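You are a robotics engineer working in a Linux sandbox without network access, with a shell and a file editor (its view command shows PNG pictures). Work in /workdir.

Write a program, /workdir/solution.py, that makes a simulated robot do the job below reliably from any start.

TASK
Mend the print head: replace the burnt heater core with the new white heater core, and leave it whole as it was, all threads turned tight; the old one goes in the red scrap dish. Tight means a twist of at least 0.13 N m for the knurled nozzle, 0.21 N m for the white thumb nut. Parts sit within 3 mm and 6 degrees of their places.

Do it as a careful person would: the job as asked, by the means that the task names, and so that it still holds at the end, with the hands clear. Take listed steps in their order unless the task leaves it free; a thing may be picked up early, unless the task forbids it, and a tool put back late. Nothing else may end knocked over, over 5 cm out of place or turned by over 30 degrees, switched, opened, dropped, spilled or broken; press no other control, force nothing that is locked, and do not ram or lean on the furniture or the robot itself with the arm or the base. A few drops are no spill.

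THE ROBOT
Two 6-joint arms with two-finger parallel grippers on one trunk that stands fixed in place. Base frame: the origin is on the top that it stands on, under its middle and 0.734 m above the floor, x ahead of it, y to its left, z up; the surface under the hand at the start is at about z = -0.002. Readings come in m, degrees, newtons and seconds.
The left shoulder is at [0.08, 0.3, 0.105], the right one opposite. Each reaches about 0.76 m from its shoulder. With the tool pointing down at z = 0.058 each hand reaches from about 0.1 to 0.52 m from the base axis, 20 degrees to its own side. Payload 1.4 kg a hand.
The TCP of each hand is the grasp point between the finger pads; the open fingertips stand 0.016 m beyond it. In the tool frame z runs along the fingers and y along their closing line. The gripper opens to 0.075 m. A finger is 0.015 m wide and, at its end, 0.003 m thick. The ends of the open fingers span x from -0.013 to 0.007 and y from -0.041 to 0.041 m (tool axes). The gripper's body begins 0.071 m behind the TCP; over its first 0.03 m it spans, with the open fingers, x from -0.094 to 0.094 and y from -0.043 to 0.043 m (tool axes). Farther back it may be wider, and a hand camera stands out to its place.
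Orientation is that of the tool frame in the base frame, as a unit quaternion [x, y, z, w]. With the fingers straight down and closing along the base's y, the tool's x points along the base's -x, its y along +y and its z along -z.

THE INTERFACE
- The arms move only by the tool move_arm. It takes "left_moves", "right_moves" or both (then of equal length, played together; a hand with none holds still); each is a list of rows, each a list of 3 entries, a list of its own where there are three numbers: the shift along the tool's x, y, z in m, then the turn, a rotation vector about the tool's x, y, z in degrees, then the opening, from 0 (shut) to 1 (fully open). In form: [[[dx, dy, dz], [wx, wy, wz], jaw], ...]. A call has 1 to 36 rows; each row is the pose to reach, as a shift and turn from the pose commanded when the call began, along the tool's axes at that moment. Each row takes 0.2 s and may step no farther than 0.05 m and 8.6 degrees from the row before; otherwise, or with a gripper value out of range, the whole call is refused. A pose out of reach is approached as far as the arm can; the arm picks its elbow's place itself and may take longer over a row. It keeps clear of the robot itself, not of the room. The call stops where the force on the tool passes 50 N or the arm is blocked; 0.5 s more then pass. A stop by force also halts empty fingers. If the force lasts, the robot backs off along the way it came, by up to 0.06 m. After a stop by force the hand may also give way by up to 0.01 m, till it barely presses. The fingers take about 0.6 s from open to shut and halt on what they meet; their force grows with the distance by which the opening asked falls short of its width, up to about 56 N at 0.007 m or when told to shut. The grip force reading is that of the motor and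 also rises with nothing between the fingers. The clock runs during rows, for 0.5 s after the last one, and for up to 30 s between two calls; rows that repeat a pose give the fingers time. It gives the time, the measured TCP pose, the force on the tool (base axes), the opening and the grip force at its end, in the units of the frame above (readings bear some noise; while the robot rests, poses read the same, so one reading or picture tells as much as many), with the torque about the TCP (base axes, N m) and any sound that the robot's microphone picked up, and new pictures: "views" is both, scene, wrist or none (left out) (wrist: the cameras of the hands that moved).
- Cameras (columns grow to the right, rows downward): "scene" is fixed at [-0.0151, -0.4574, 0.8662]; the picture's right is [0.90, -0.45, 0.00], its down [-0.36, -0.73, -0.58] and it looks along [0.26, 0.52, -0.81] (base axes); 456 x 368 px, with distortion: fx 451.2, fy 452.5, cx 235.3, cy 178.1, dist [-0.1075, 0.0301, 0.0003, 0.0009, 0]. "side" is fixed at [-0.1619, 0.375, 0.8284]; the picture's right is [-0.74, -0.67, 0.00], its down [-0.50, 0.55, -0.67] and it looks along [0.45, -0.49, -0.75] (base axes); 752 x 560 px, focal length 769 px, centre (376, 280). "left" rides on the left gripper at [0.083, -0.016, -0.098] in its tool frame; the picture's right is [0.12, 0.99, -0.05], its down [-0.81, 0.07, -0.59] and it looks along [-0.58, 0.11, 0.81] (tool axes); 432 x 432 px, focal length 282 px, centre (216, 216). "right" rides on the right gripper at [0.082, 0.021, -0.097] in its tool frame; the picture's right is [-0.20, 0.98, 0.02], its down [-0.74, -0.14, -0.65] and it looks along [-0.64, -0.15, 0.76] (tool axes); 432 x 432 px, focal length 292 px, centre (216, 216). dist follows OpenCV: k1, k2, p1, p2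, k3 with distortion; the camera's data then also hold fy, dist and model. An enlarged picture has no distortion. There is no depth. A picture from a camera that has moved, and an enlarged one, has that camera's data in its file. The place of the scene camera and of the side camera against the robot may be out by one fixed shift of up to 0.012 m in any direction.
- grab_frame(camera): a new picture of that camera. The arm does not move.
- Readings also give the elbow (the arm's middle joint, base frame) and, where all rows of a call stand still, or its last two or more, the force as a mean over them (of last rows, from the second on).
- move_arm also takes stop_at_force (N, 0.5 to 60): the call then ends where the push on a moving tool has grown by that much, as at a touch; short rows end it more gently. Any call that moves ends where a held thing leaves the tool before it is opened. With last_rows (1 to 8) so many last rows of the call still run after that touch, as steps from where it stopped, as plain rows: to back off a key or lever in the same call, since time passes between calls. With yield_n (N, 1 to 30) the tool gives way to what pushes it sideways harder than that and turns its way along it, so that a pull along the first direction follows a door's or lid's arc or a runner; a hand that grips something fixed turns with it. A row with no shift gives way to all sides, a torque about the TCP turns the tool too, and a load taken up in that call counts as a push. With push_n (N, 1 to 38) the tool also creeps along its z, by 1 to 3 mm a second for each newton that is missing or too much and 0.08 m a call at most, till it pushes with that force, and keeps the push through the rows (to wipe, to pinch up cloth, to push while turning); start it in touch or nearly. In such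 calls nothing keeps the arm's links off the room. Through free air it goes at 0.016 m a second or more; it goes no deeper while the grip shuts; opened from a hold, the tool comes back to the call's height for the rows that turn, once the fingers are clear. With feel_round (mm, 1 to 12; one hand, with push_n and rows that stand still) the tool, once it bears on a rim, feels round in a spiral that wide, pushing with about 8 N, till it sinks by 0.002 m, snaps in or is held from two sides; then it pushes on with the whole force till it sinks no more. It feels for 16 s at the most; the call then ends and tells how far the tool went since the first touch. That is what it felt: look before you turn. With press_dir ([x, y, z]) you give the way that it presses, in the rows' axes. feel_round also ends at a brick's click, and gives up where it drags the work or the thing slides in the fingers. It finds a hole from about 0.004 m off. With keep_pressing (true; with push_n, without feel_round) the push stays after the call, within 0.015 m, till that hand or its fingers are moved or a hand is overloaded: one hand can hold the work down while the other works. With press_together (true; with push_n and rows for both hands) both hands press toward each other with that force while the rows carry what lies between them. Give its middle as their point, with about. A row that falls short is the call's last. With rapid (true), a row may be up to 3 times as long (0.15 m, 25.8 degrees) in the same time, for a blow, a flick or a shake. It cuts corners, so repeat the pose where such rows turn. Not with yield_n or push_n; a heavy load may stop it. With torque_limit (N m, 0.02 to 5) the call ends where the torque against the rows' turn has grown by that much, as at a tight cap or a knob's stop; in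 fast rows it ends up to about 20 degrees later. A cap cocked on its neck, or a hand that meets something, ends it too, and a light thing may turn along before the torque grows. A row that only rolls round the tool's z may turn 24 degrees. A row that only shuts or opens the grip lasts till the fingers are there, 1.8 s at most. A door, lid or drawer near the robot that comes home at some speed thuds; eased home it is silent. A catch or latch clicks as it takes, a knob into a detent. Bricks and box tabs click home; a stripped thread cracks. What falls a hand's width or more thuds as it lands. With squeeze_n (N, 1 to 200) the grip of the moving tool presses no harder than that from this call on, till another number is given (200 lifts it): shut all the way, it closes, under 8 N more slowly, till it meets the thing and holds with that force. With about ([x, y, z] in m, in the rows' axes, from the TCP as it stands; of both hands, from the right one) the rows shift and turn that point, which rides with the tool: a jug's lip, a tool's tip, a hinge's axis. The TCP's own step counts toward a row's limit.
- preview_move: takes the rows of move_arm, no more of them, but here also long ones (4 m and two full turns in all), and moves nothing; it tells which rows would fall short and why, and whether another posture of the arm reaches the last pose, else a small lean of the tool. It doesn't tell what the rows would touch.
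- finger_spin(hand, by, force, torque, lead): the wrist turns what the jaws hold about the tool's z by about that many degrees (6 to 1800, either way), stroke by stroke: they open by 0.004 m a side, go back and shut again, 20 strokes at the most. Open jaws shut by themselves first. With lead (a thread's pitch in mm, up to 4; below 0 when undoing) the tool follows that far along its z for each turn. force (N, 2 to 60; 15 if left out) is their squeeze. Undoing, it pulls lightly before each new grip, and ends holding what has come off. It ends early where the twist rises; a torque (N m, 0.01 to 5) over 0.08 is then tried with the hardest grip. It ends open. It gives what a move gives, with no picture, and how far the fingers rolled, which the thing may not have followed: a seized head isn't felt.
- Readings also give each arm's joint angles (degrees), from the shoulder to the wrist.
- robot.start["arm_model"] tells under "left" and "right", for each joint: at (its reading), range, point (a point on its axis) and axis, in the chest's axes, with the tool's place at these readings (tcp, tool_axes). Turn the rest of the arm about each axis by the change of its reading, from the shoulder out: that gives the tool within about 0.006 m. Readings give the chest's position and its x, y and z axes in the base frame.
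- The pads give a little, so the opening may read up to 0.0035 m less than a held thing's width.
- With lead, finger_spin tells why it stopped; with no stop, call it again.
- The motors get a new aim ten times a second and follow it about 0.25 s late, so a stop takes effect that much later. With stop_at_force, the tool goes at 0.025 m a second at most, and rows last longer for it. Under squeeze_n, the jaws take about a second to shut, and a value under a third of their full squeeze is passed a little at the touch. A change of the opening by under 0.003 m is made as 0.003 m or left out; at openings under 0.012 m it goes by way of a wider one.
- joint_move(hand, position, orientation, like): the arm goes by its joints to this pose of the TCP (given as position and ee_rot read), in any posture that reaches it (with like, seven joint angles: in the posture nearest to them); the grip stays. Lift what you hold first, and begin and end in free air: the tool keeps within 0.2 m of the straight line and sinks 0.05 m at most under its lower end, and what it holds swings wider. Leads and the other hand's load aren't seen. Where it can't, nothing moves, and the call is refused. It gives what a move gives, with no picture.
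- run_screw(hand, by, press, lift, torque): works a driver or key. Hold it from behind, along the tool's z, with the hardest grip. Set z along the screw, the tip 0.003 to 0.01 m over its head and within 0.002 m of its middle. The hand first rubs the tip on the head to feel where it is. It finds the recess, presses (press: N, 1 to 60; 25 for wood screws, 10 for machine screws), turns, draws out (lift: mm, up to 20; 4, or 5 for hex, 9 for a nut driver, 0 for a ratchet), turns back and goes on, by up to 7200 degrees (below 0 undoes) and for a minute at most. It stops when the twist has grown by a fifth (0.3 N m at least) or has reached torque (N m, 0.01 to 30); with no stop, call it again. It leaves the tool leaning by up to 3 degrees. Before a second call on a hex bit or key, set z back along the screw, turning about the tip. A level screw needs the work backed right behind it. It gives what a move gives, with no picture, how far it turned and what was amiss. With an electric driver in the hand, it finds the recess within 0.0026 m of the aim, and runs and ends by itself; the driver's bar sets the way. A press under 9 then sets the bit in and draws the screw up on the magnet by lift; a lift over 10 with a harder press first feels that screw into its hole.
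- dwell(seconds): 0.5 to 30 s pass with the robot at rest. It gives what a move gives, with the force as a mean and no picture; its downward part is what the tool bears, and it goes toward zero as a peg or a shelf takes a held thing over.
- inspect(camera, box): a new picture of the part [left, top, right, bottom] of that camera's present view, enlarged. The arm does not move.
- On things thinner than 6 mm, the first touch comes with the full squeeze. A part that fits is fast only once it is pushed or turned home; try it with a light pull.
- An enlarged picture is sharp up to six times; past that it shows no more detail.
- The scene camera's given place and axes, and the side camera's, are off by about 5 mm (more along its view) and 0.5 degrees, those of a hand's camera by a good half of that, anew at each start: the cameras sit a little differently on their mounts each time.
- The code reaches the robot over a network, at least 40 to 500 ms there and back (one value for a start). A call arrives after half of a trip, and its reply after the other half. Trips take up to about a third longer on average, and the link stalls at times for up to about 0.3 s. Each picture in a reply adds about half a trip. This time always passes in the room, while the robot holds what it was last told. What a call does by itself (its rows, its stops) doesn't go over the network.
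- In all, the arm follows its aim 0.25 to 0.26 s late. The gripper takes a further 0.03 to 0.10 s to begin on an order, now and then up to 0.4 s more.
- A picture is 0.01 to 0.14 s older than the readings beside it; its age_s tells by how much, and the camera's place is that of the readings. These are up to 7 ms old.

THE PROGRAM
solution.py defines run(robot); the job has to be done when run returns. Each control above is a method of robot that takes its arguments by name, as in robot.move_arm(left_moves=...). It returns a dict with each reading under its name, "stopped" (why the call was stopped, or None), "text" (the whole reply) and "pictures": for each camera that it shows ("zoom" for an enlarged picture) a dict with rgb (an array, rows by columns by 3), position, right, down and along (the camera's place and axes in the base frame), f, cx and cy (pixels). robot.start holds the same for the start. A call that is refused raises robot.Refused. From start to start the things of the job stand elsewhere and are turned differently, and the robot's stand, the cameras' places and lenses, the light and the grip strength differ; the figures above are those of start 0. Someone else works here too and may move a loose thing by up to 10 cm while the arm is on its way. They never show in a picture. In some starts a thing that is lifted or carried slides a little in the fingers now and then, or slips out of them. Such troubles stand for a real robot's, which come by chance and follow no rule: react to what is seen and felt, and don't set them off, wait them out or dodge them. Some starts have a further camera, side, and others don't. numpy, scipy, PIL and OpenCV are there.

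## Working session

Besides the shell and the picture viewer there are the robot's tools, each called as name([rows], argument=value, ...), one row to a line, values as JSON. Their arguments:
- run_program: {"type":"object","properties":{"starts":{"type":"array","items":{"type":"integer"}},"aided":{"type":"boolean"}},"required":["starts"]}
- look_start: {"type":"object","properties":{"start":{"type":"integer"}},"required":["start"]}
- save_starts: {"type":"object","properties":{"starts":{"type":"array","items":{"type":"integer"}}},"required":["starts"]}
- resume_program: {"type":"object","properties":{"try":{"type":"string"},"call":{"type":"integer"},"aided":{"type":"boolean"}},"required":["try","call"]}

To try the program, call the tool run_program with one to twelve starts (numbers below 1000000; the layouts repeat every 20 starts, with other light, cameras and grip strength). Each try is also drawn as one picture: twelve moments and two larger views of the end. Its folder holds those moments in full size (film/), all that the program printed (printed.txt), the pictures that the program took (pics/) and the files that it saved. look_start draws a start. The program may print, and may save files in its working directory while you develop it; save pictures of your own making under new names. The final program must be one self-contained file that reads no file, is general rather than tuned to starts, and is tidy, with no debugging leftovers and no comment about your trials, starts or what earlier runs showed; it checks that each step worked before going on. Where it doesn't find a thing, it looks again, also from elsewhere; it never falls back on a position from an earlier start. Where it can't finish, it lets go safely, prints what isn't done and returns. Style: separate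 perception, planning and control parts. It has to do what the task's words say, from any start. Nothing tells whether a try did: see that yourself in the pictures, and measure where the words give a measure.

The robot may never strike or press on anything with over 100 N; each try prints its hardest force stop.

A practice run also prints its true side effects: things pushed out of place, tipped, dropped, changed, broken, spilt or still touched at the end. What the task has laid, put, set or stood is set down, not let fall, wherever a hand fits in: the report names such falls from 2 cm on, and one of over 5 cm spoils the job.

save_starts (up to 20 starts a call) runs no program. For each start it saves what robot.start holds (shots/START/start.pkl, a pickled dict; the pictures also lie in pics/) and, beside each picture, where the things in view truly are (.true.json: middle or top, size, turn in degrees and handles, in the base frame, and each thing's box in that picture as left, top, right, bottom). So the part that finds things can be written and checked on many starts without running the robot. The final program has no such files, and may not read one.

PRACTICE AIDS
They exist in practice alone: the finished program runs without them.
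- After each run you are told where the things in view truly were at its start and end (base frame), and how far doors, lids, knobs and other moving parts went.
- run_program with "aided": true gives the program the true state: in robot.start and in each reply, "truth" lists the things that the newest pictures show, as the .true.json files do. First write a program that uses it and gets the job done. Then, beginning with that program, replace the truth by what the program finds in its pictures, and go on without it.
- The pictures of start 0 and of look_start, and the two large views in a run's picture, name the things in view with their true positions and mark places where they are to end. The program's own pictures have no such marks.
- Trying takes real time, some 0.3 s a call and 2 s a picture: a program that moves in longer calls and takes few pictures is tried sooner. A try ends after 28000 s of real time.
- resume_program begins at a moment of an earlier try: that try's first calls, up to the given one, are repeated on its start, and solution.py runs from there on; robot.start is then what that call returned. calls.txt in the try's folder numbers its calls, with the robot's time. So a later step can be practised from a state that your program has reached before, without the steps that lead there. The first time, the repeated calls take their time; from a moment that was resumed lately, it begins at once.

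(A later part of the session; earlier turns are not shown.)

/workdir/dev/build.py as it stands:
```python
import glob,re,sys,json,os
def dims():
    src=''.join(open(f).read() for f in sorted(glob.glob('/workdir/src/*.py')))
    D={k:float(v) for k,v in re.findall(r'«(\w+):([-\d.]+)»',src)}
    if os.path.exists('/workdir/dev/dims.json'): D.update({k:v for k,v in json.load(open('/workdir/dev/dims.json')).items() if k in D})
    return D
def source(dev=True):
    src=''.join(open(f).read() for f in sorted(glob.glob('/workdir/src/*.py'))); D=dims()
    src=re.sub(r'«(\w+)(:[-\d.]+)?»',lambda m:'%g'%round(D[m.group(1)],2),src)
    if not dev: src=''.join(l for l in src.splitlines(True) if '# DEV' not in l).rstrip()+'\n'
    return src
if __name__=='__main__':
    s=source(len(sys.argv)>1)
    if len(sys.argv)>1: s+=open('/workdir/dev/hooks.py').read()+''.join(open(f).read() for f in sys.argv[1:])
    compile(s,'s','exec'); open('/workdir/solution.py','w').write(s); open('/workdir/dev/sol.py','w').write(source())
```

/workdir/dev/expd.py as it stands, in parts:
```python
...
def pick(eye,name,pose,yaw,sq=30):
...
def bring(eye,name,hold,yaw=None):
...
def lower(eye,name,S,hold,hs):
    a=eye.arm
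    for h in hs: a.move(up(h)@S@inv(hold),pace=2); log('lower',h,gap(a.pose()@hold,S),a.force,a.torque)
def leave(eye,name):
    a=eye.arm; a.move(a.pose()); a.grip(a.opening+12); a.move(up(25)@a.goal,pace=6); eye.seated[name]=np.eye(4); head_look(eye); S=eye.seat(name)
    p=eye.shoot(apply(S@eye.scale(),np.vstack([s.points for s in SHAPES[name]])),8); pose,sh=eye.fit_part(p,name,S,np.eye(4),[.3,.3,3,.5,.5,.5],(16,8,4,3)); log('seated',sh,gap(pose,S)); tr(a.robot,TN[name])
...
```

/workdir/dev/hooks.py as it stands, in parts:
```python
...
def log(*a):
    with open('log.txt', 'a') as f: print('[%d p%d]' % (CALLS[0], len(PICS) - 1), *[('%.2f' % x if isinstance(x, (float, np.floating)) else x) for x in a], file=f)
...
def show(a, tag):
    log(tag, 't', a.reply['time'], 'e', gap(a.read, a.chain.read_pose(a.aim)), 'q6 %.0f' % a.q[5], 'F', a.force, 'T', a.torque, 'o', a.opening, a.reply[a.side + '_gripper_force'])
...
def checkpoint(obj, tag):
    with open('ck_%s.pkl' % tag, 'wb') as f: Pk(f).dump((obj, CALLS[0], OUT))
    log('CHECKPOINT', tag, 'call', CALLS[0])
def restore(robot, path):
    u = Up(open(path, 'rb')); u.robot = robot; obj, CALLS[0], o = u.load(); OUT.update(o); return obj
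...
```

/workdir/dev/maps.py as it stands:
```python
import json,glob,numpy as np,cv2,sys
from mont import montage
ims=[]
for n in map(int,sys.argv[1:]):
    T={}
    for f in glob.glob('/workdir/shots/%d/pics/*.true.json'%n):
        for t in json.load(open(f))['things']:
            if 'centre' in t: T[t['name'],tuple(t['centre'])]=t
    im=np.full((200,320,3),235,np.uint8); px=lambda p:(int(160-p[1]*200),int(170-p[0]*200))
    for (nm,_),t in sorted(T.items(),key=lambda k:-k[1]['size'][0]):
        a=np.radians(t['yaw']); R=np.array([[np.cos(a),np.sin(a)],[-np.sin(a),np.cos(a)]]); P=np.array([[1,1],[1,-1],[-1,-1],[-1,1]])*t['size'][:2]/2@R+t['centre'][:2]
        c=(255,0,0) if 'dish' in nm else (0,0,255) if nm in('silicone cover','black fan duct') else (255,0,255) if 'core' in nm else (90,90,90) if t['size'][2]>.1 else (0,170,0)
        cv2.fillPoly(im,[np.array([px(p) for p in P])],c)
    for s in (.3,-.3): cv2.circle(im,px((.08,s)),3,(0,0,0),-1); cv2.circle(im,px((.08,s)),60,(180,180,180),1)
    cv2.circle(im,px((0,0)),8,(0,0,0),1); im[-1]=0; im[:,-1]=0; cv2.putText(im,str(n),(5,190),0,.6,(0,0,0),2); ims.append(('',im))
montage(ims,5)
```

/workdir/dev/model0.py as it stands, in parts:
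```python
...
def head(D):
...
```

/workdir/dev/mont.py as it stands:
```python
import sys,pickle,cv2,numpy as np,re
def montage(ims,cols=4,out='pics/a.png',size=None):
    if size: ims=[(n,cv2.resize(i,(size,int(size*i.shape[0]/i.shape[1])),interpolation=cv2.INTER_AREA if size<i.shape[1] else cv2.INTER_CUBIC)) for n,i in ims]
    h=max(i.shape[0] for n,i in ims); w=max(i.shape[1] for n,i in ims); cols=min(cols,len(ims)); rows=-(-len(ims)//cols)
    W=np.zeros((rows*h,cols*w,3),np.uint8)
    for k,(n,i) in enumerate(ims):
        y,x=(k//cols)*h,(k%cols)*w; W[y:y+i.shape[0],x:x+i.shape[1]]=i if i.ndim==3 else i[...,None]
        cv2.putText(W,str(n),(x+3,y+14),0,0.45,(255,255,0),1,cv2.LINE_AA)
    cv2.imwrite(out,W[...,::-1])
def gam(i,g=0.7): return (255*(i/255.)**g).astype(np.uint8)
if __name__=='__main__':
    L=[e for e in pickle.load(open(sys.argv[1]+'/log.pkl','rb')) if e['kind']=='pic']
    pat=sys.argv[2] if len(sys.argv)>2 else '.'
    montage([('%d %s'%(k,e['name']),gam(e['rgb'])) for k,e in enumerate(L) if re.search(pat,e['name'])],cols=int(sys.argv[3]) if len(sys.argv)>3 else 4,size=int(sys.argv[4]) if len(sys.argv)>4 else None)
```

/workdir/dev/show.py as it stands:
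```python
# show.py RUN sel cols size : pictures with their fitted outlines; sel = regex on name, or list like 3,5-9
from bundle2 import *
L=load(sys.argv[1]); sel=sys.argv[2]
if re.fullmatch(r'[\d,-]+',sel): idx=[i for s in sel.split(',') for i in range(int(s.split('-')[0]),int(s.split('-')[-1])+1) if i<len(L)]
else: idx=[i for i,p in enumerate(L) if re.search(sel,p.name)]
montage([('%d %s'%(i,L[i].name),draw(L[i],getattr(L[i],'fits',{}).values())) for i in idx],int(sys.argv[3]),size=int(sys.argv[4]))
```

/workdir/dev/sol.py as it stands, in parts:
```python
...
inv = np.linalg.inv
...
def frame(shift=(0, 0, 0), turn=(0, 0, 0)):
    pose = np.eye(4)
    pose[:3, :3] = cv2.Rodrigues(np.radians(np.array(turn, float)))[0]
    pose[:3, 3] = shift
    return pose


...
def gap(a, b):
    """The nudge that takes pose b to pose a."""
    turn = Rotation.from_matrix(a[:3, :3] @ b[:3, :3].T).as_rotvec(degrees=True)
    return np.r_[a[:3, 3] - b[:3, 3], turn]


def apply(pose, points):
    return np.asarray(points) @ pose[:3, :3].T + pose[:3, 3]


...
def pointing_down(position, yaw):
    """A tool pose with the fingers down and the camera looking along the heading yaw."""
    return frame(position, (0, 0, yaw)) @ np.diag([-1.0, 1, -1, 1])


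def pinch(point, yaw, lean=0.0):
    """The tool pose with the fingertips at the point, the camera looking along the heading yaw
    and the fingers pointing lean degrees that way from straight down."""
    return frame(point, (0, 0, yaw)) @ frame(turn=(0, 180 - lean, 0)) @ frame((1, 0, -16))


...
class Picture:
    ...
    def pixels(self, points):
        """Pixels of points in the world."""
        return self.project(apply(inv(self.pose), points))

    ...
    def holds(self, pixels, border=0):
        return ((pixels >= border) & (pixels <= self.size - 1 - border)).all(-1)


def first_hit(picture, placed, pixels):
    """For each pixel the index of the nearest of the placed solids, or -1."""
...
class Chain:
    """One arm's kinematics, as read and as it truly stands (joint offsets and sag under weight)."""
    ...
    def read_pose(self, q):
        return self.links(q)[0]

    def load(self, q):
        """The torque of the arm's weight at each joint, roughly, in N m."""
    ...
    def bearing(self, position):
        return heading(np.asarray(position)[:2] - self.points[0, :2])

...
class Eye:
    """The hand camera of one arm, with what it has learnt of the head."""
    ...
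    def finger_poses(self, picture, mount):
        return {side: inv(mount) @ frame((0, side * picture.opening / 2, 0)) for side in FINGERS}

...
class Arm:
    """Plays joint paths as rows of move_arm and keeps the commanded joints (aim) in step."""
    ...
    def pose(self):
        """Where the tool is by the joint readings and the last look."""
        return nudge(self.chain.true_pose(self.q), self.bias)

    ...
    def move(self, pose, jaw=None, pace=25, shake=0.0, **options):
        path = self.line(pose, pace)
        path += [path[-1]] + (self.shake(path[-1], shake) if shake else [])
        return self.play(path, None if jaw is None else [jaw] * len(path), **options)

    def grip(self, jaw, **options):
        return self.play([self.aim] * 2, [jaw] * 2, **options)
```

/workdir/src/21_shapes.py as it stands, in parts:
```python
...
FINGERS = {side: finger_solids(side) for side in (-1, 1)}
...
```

```bash
cd /workdir && grep -a REPLY runs/018_start0/log.txt | cut -c1-200
python3 - <<'EOF'
import pickle,numpy as np
np.set_printoptions(precision=2,suppress=True,linewidth=200)
X=[];Y=[]
for r in ('014','017','018'):
  for m in pickle.load(open('/workdir/runs/%s_start0/moves.pkl'%r,'rb')):
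    T,P,A=m['links']; Y.append(np.cross(A,(T[:3,3]-P)/1e3)@m['F']+A@m['T']); X.append(m['q']-m['aim'])
X=np.array(X);Y=np.array(Y)
for j in range(6):
    k=abs(X[:,j])>np.percentile(abs(X[:,j]),93); print(j,np.c_[X[k,j],Y[k,j]][np.argsort(X[k,j])][::2].T)
EOF
cat > dev/exp3.py <<'EOF'
def main(robot):
    eye,S,G=restore(robot,'/workdir/runs/017_start0/ck_down.pkl'); a=eye.arm; az=a.chain.bearing(eye.head[:3,3])
    a.grip(0,squeeze_n=40); a.move(pointing_down(G,az+55)); show(a,'tight'); leave(eye,'nozzle')
    hold=pick(eye,'cover',frame((250,-370,-4)),-20,10)
    for sq in (14,18,10): a.grip(0,squeeze_n=sq); a.move(a.goal); show(a,'sq%d'%sq)
    S,hold=bring(eye,'cover',hold,az); checkpoint((eye,S,hold),'cover'); lower(eye,'cover',S,hold,(12,4,0,-4)); leave(eye,'cover'); checkpoint((eye,S),'coveron')
    top=S[:3,3]+[0,0,24.6]; a.move(pinch(top+[0,0,6],az),jaw=14,shake=.7)
    for d in (0,5,10,20,30,40,50,60,70,80):
        a.move(pinch(top-[0,0,d],az),pace=4); log('push',d,gap(a.pose(),pinch(top,az)),a.force)
        if a.force[2]>33: break
    a.move(pinch(top+[0,0,8],az),pace=8); a.grip(40); leave(eye,'cover')
    a.move(S@inv(hold),shake=.7); a.grip(0,squeeze_n=15); lower(eye,'cover',S,hold,(2,4,6,8,0)); leave(eye,'cover')
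EOF
python3 dev/build.py dev/expc.py dev/expd.py dev/exp3.py; python3 dev/show.py 018_start0 4,5,7,10,12,13,14,16,19,23,24,28 6 250
```

```text
0 [[-0.37  0.38  0.39  0.46  0.46  0.47  0.53  0.56  0.6   0.64]
 [ 0.12  0.05 -0.03  0.08  0.08  0.04  0.32  0.45  0.14  0.2 ]]
1 [[-4.   -2.72 -1.8  -1.6  -1.18 -0.79 -0.63 -0.6  -0.6   0.65]
 [-6.23 -4.77 -3.68 -2.25 -2.89  0.36  0.02 -1.09 -0.18  0.46]]
2 [[-2.99 -2.64 -2.07 -1.68 -1.32 -1.12 -0.98 -0.85 -0.81  0.79]
 [-4.5  -3.56 -2.91 -2.54 -1.46 -2.36 -2.27 -2.02 -1.8   0.39]]
3 [[ 0.93  0.99  1.04  1.1   1.18  1.38  1.65  2.18  2.82  3.75]
 [ 0.39  1.71 -0.32  0.1   0.76 -0.5   0.28 -0.49 -0.34 -0.09]]
4 [[ 0.41  0.46  0.5   0.54  0.56  0.57  0.58  0.59  0.61  0.65]
 [-0.25 -0.1   0.01 -0.09  0.01 -0.13 -0.03  0.03  0.09 -0.07]]
5 [[-4.72 -4.4  -4.27 -4.1  -3.72 -3.57 -3.55 -3.33 -3.21 -2.98]
 [-0.82 -0.66 -0.64 -0.68 -0.53 -0.46 -0.49 -0.38 -0.43 -0.41]]
```

View /workdir/pics/a.png

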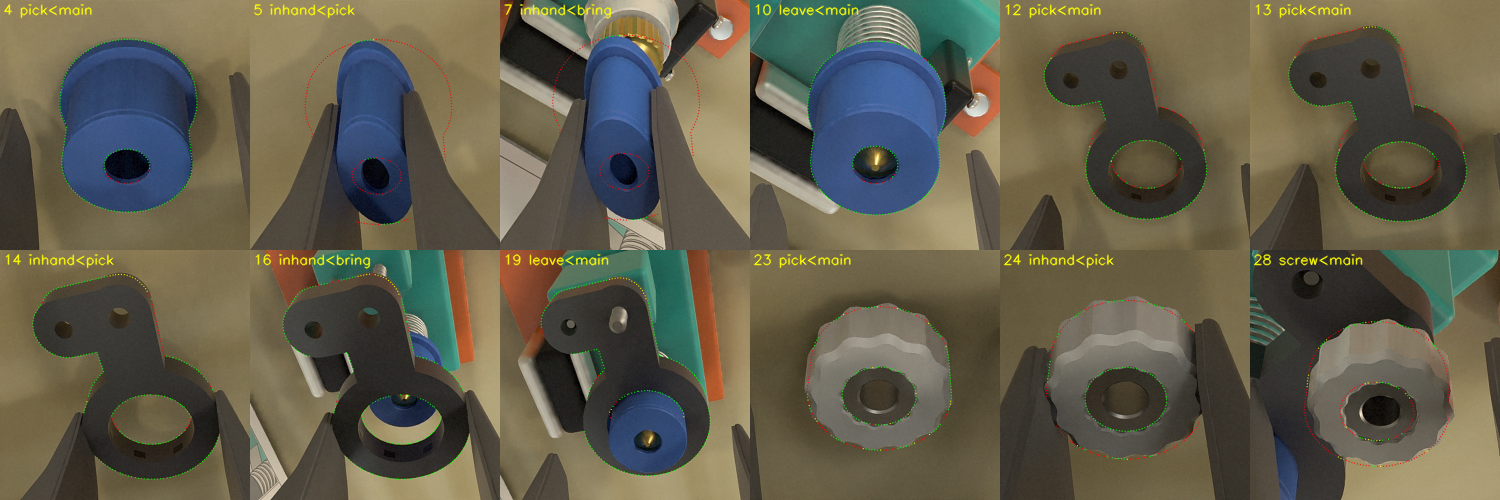

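resume_program(try="017_start0", call=402, aided=true)

```text
start 0: the program ran to its end; ended at 932 s after 72 calls; force stops 0; side effects: the hand isn't clear of ph sock; picture: runs/019_start0/film.png
truly, at the start (base frame, m): white heater core middle [0.224, 0.083, 0.004], turned 162.0 degrees; black fan duct middle [0.293, -0.03, 0.085], turned -84.0 degrees; knurled nozzle middle [0.291, -0.017, 0.095], turned -168.0 degrees; silicone cover middle [0.291, -0.017, 0.088], turned -84.0 degrees; white thumb nut middle [0.295, -0.058, 0.097], turned 180.0 degrees; red scrap dish top [0.216, -0.106, 0.002], turned 23.0 degrees; fan bracket middle [0.341, 0.295, 0.007], turned -15.0 degrees; yellow thumb nut middle [0.251, 0.264, 0.004], turned -116.0 degrees; yellow thumb nut middle [0.25, 0.361, 0.004], turned -100.0 degrees; control board leaflet middle [0.554, 0.507, 0.141], turned -84.0 degrees; blue heat sink middle [0.203, 0.44, 0.011], turned -63.0 degrees; red scrap dish middle [0.216, -0.106, 0.01], turned 23.0 degrees; print head leaflet middle [0.513, 0.003, 0.141], turned -87.0 degrees; heat sink strip middle [0.166, 0.507, 0.001], turned -63.0 degrees; stepper driver middle [0.365, 0.614, 0.003], turned -84.0 degrees; stepper driver middle [0.311, 0.616, 0.003], turned -119.0 degrees
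truly, at the end (base frame, m): black fan duct middle [0.305, -0.302, 0.003], turned -178.0 degrees; knurled nozzle middle [0.291, -0.017, 0.095], turned -59.0 degrees; silicone cover middle [0.291, -0.017, 0.088], turned -81.0 degrees; white thumb nut middle [0.265, -0.232, 0.004], turned 122.0 degrees; burnt heater core middle [0.219, -0.109, 0.008], turned -81.0 degrees; red scrap dish top [0.216, -0.106, 0.002], turned 23.0 degrees; red scrap dish middle [0.216, -0.106, 0.01], turned 23.0 degrees; yellow thumb nut middle [0.25, 0.361, 0.004], turned -100.0 degrees; fan bracket middle [0.341, 0.295, 0.007], turned -15.0 degrees; yellow thumb nut middle [0.251, 0.264, 0.004], turned -116.0 degrees; blue heat sink middle [0.203, 0.44, 0.011], turned -63.0 degrees; print head leaflet middle [0.513, 0.003, 0.141], turned -87.0 degrees; blue heat sink middle [0.18, 0.485, 0.011], turned -63.0 degrees; heat sink strip middle [0.166, 0.507, 0.001], turned -63.0 degrees; blue heat sink middle [0.156, 0.531, 0.011], turned -63.0 degrees; control board leaflet middle [0.554, 0.507, 0.141], turned -84.0 degrees
```

```bash
cd /workdir && cat > dev/lg.sh <<'EOF'
#!/bin/bash
cat /workdir/runs/$1/log.txt | grep -a -v -E "${2:-zzzz}" | sed -e 's/, \[0.0[0-9]*, 0.0[0-9]*, 0.0[0-9]*\])//' -e 's/ t [0-9.]* e/ e/' -e 's/   */ /g' | cut -c1-${3:-150}
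EOF
chmod +x dev/lg.sh; dev/lg.sh 019_start0 'look|spot|CHECK| fit'; grep -a look runs/018_start0/log.txt | tail -16 | head -6
```

```text
[404 p-1] tight e [ 0.72 -1.56 -0.25 -0.54 -0.08 1.42] q6 -53 F [-3.2 -5.6 0. ] T [-0.04 -0.02 0.26] o 14.40 32.60
[409 p1] seated 0.92 [-0.03 -0.03 0.01 -0. 0.04 0.01]
[409 p1] TRUTH knurled nozzle ([0.291, -0.017, 0.095], -59.0, 0, [0.087, 0.103]
[420 p5] grip e [ 0. 0.3 0.55 0.32 -0.09 0.2 ] q6 -3 F [-0.26 -0.04 -0.01] T [0.03 0.03 0. ] o 18.10 8.30
[422 p6] inhand 0.19 [-0.65 -0.01 -0.04 -0. 0.43 0. ]
[422 p6] TRUTH silicone cover ([0.271, -0.373, 0.035], -153.0, 1, [0.022, 0.048]
[424 p6] sq14 e [ 0.16 0.23 -0.17 0.24 0.08 0.19] q6 -2 F [ 0.44 -0.19 -0.59] T [ 0. 0. -0.03] o 17.00 10.80
[426 p6] sq18 e [ 0.06 0.03 0.23 0.22 -0.03 0.19] q6 -3 F [ 0.43 -0.07 -0.17] T [-0.01 0.01 0.02] o 16.30 14.50
[428 p6] sq10 e [-0.24 0.33 0.23 0.35 0.07 0.2 ] q6 -3 F [-0.16 -0.02 -0.4 ] T [0.01 0.01 0.02] o 16.60 13.30
[433 p8] inhand 0.17 [-0.03 0.04 -0.04 0.01 0.07 -0. ]
[433 p8] TRUTH silicone cover ([0.292, -0.018, 0.123], -81.0, 1, [0.11, 0.136]
[433 p8] hover err [ 0.92 -0.42 1.33 -0.01 -0.27 0.03]
[435 p9] hover err [-0.43 0.05 0.65 -0.06 -0.09 0.06]
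[436 p9] lower 12 [-0.9 0.38 12.7 -0.22 -0.04 0.21] [-3.3 -5.4 -1.8] [0.01 0.01 0.06]
[437 p9] lower 4 [ 0.14 0.03 5.08 -0.22 -0.03 0.06] [0. 1.2 0.4] [ 0.02 -0.01 -0.02]
[438 p9] lower 0 [-0.5 -0.32 1.3 -0.17 0.12 0.05] [0.3 0.9 0.6] [-0.06 -0.01 0. ]
[439 p9] lower -4 [ 0.14 -0.14 0.03 -0.07 -0.08 0.06] [1.5 2.1 5.1] [-0.03 0.03 -0.01]
[444 p11] seated 0.96 [-0.15 -0.17 0.81 0.42 -0.38 0.02]
[444 p11] TRUTH silicone cover ([0.291, -0.017, 0.089], -82.0, 0, [0.076, 0.102]
[446 p11] push 0 [-0.06 -0.3 1.44 0.07 0.16 0.04] [-0.2 0.8 -0.7]
[447 p11] push 5 [ 0.29 -0.17 0.73 0.32 -0.09 0.04] [1.7 2.5 2.9]
[448 p11] push 10 [-0.06 -0.25 0.38 0.61 -0.44 0.05] [2.2 2.4 5.7]
[449 p11] push 20 [-0.32 -0.92 -0.27 1.56 -1.08 -0.04] [1.1 1.2 9.1]
[450 p11] push 30 [-0.59 -1.02 -0.86 2. -1.49 -0.14] [ 1.7 1.7 13.9]
[451 p11] push 40 [-1.2 -1.56 -2.1 2.6 -1.93 0.03] [ 0.8 1. 17. ]
[452 p11] REPLY move_arm None ['heard: snap']
[452 p11] push 50 [-1.28 -0.52 -2.83 3.49 -2.48 0.03] [-0.2 0.2 21.3]
[453 p11] push 60 [-1.47 -1.57 -4.31 3.69 -2.62 0.04] [-0.6 0.2 25.6]
[454 p11] push 70 [-2.05 -2.07 -6.64 4.04 -2.82 -0.06] [-1.3 -0.8 28.9]
[455 p11] push 80 [-2.25 -2.5 -9.39 4.34 -3.17 -0.06] [-1.8 -1.8 31.6]
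[462 p13] seated 0.97 [ 0.04 0.03 0.05 0.4 -0.24 -0.01]
[462 p13] TRUTH silicone cover ([0.291, -0.017, 0.088], -81.0, 0, [0.075, 0.1]
[465 p13] lower 2 [-0.65 -0.09 1.43 -0.11 0.09 -0.01] [-1.5 -2.1 -2.3] [-0.02 0.01 -0.02]
[466 p13] lower 4 [-0.94 -0.1 1.53 -0.11 0.09 -0.01] [-2.4 -3.4 -4.2] [ 0.02 -0.03 0. ]
[467 p13] lower 6 [-1.14 -0.29 1.63 -0.11 0.09 -0.01] [-2.1 -4.5 -4.9] [ 0.04 -0.01 -0.01]
[468 p13] lower 8 [-1.14 -0.19 1.79 -0.56 0.49 0.09] [-0.9 -2. -6.3] [ 0.12 -0.13 0.06]
[469 p13] lower 0 [-0.27 0.36 1.49 -0.31 0.24 0.09] [2.8 2.6 4.4] [-0.1 0.17 -0.01]
[474 p15] seated 0.96 [ 0.05 0.06 0.03 0.34 -0.22 0.01]
[474 p15] TRUTH silicone cover ([0.291, -0.017, 0.088], -81.0, 0, [0.075, 0.1]
[474 p15] real s 145.24 cpu 1.88
[477 p18] look 0.92 [-0.48  0.22 -0.51 -0.19 -0.43  0.16] 0.99
[495 p25] look 0.87 [-0.41  0.2  -0.5   0.35 -0.13 -0.08] 0.99
[503 p27] look 0.88 [-0.91  0.31 -0.51  0.43 -0.09 -0.08] 0.99
[508 p29] look 0.88 [-0.41  0.06 -0.41  0.33 -0.17 -0.13] 0.99
[513 p31] look 0.89 [-0.53  0.07 -0.51  0.35  0.02 -0.08] 0.99
[518 p33] look 0.89 [-0.75  0.28 -0.51  0.39 -0.16 -0.19] 0.99
```

```bash
cd /workdir
cat > dev/t5.py <<'EOF'
from bundle2 import *
np.set_printoptions(precision=1,suppress=True)
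S=pickle.load(open('shots/0/start.pkl','rb')); c=Chain(S,'right'); print(c.low,c.high,c.points,c.axes)
class R: start=S
a=Arm(R,'right'); eye=Eye(a)
g=np.stack(np.meshgrid(np.arange(700,-50,-5),np.arange(400,-800,-5),indexing='ij'),-1); G=np.dstack([g,np.zeros(g.shape[:2])]).reshape(-1,3)
ims=[]
for q2,lean,roll,op in ((-15,40,100,0),(-25,45,115,0),(-25,45,115,75),(-35,50,115,0)):
  cnt=0
  for b in (0,35,70):
    for s in (1,-1):
        q=np.array([b,q2,180-lean-85-q2,85,90,s*roll]); T=c.read_pose(q); p=eye.wide; p.pose=T@eye.mount; p.opening=op
        if b==0: print(q,T[:3,3],p.pose[:3,3])
        u=p.pixels(G); ok=p.holds(u)&(apply(inv(p.pose),G)[:,2]>10); F=eye.finger_poses(p,eye.mount)
        ok[ok]=first_hit(p,[(s_,F[k],k) for k in F for s_ in FINGERS[k]],u[ok])<0; cnt=cnt+ok
  im=cv2.resize(np.repeat(np.where(cnt>0,60+cnt*35,0).clip(0,255).reshape(g.shape[:2])[...,None],3,2).astype(np.uint8),None,fx=1.5,fy=1.5)
  for r in (150,300,450): cv2.circle(im,(int(700*.3),int(620*.3)),int(r*.3),(255,0,0),1)
  ims.append(((q2,lean,roll,op),im))
montage(ims,4)
for n in (4,7,9,13,19): S=pickle.load(open('shots/%d/start.pkl'%n,'rb')); print(n,S['left_position'],S['right_position'])
EOF
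python3 dev/t5.py
```

```text
[-144.5  -84.5    5.5  -84.5    5.5 -114.5] [169.5 114.5 171.5  84.5 174.5 114.5] [[  60.  -300.    64.2]
 [  80.  -299.8  105.1]
 [ 197.5 -298.9  341.5]
 [ 449.3 -297.   356.9]
 [ 486.4 -296.7  281.7]
 [ 445.7 -296.8  247.7]] [[ 0.  0.  1.]
 [-0.  1.  0.]
 [-0.  1.  0.]
 [-0.  1.  0.]
 [-1. -0.  0.]
 [-0.  0. -1.]]
[  0 -15  70  85  90 100] [ 338.2 -256.7  370.7] [ 303.7 -178.8  467.6]
[   0  -15   70   85   90 -100] [ 338.1 -343.3  370.6] [ 270.7 -428.8  439.9]
[  0 -25  75  85  90 115] [ 300.5 -260.1  391.1] [ 271.1 -194.2  498. ]
[   0  -25   75   85   90 -115] [ 300.5 -339.9  391. ] [ 243.1 -424.3  470. ]
[  0 -25  75  85  90 115] [ 300.5 -260.1  391.1] [ 271.1 -194.2  498. ]
[   0  -25   75   85   90 -115] [ 300.5 -339.9  391. ] [ 243.1 -424.3  470. ]
[  0 -35  80  85  90 115] [ 255.3 -260.1  396.8] [ 216.7 -194.2  500.8]
[   0  -35   80   85   90 -115] [ 255.3 -339.9  396.8] [ 191.3 -424.3  470.5]
4 [0.3973, 0.297, 0.1133] [0.3981, -0.2969, 0.1198]
7 [0.3982, 0.2965, 0.1218] [0.3057, -0.2975, 0.1257]
9 [0.3058, 0.2971, 0.1252] [0.3057, -0.2966, 0.1258]
13 [0.3977, 0.2963, 0.115] [0.3962, -0.2966, 0.1221]
19 [0.3985, 0.2965, 0.1109] [0.3974, -0.297, 0.1199]
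```

View /workdir/pics/a.png

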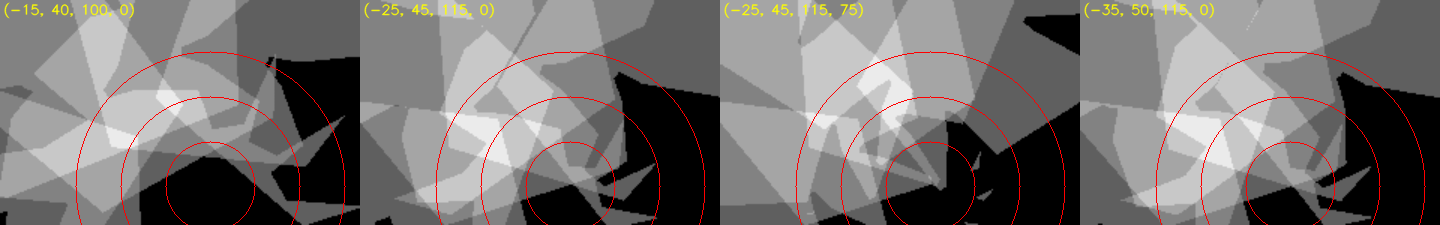

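```bash
cd /workdir && ls && ls src dev runs && wc -l src/* dev/*
```

```text
dev
pics
runs
shots
solution.py
src
start0
dev:
b1.py
build.py
bundle.py
bundle2.py
cal1.pkl
cal2.pkl
exp1.py
exp2.py
exp3.py
expc.py
expd.py
hooks.py
lg.sh
lib0.py
maps.py
model0.py
mont.py
setdims.py
show.py
sol.py
t1.py
t2.py
t3.py
t4.py
t5.py
vis0.py

runs:
002_start0
003_start0
005_start0
005_start16
005_start8
006_start0
007_start0
008_start0
009_start0
010_start0
011_start0
012_start0
013_start0
014_start0
015_start0
016_start0
017_start0
018_start0
019_start0

src:
10_geometry.py
20_models.py
21_shapes.py
30_tracker.py
40_kin.py
45_eye.py
50_arm.py
    81 src/10_geometry.py
    48 src/20_models.py
    65 src/21_shapes.py
   189 src/30_tracker.py
    82 src/40_kin.py
   114 src/45_eye.py
    73 src/50_arm.py
    21 dev/b1.py
    15 dev/build.py
    50 dev/bundle.py
    56 dev/bundle2.py
   108 dev/cal1.pkl
    86 dev/cal2.pkl
    33 dev/exp1.py
     6 dev/exp2.py
    12 dev/exp3.py
    58 dev/expc.py
    41 dev/expd.py
    49 dev/hooks.py
     2 dev/lg.sh
    91 dev/lib0.py
    16 dev/maps.py
    38 dev/model0.py
    14 dev/mont.py
     5 dev/setdims.py
     6 dev/show.py
   652 dev/sol.py
    11 dev/t1.py
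    23 dev/t2.py
    30 dev/t3.py
    22 dev/t4.py
    20 dev/t5.py
   116 dev/vis0.py
  2233 total
```

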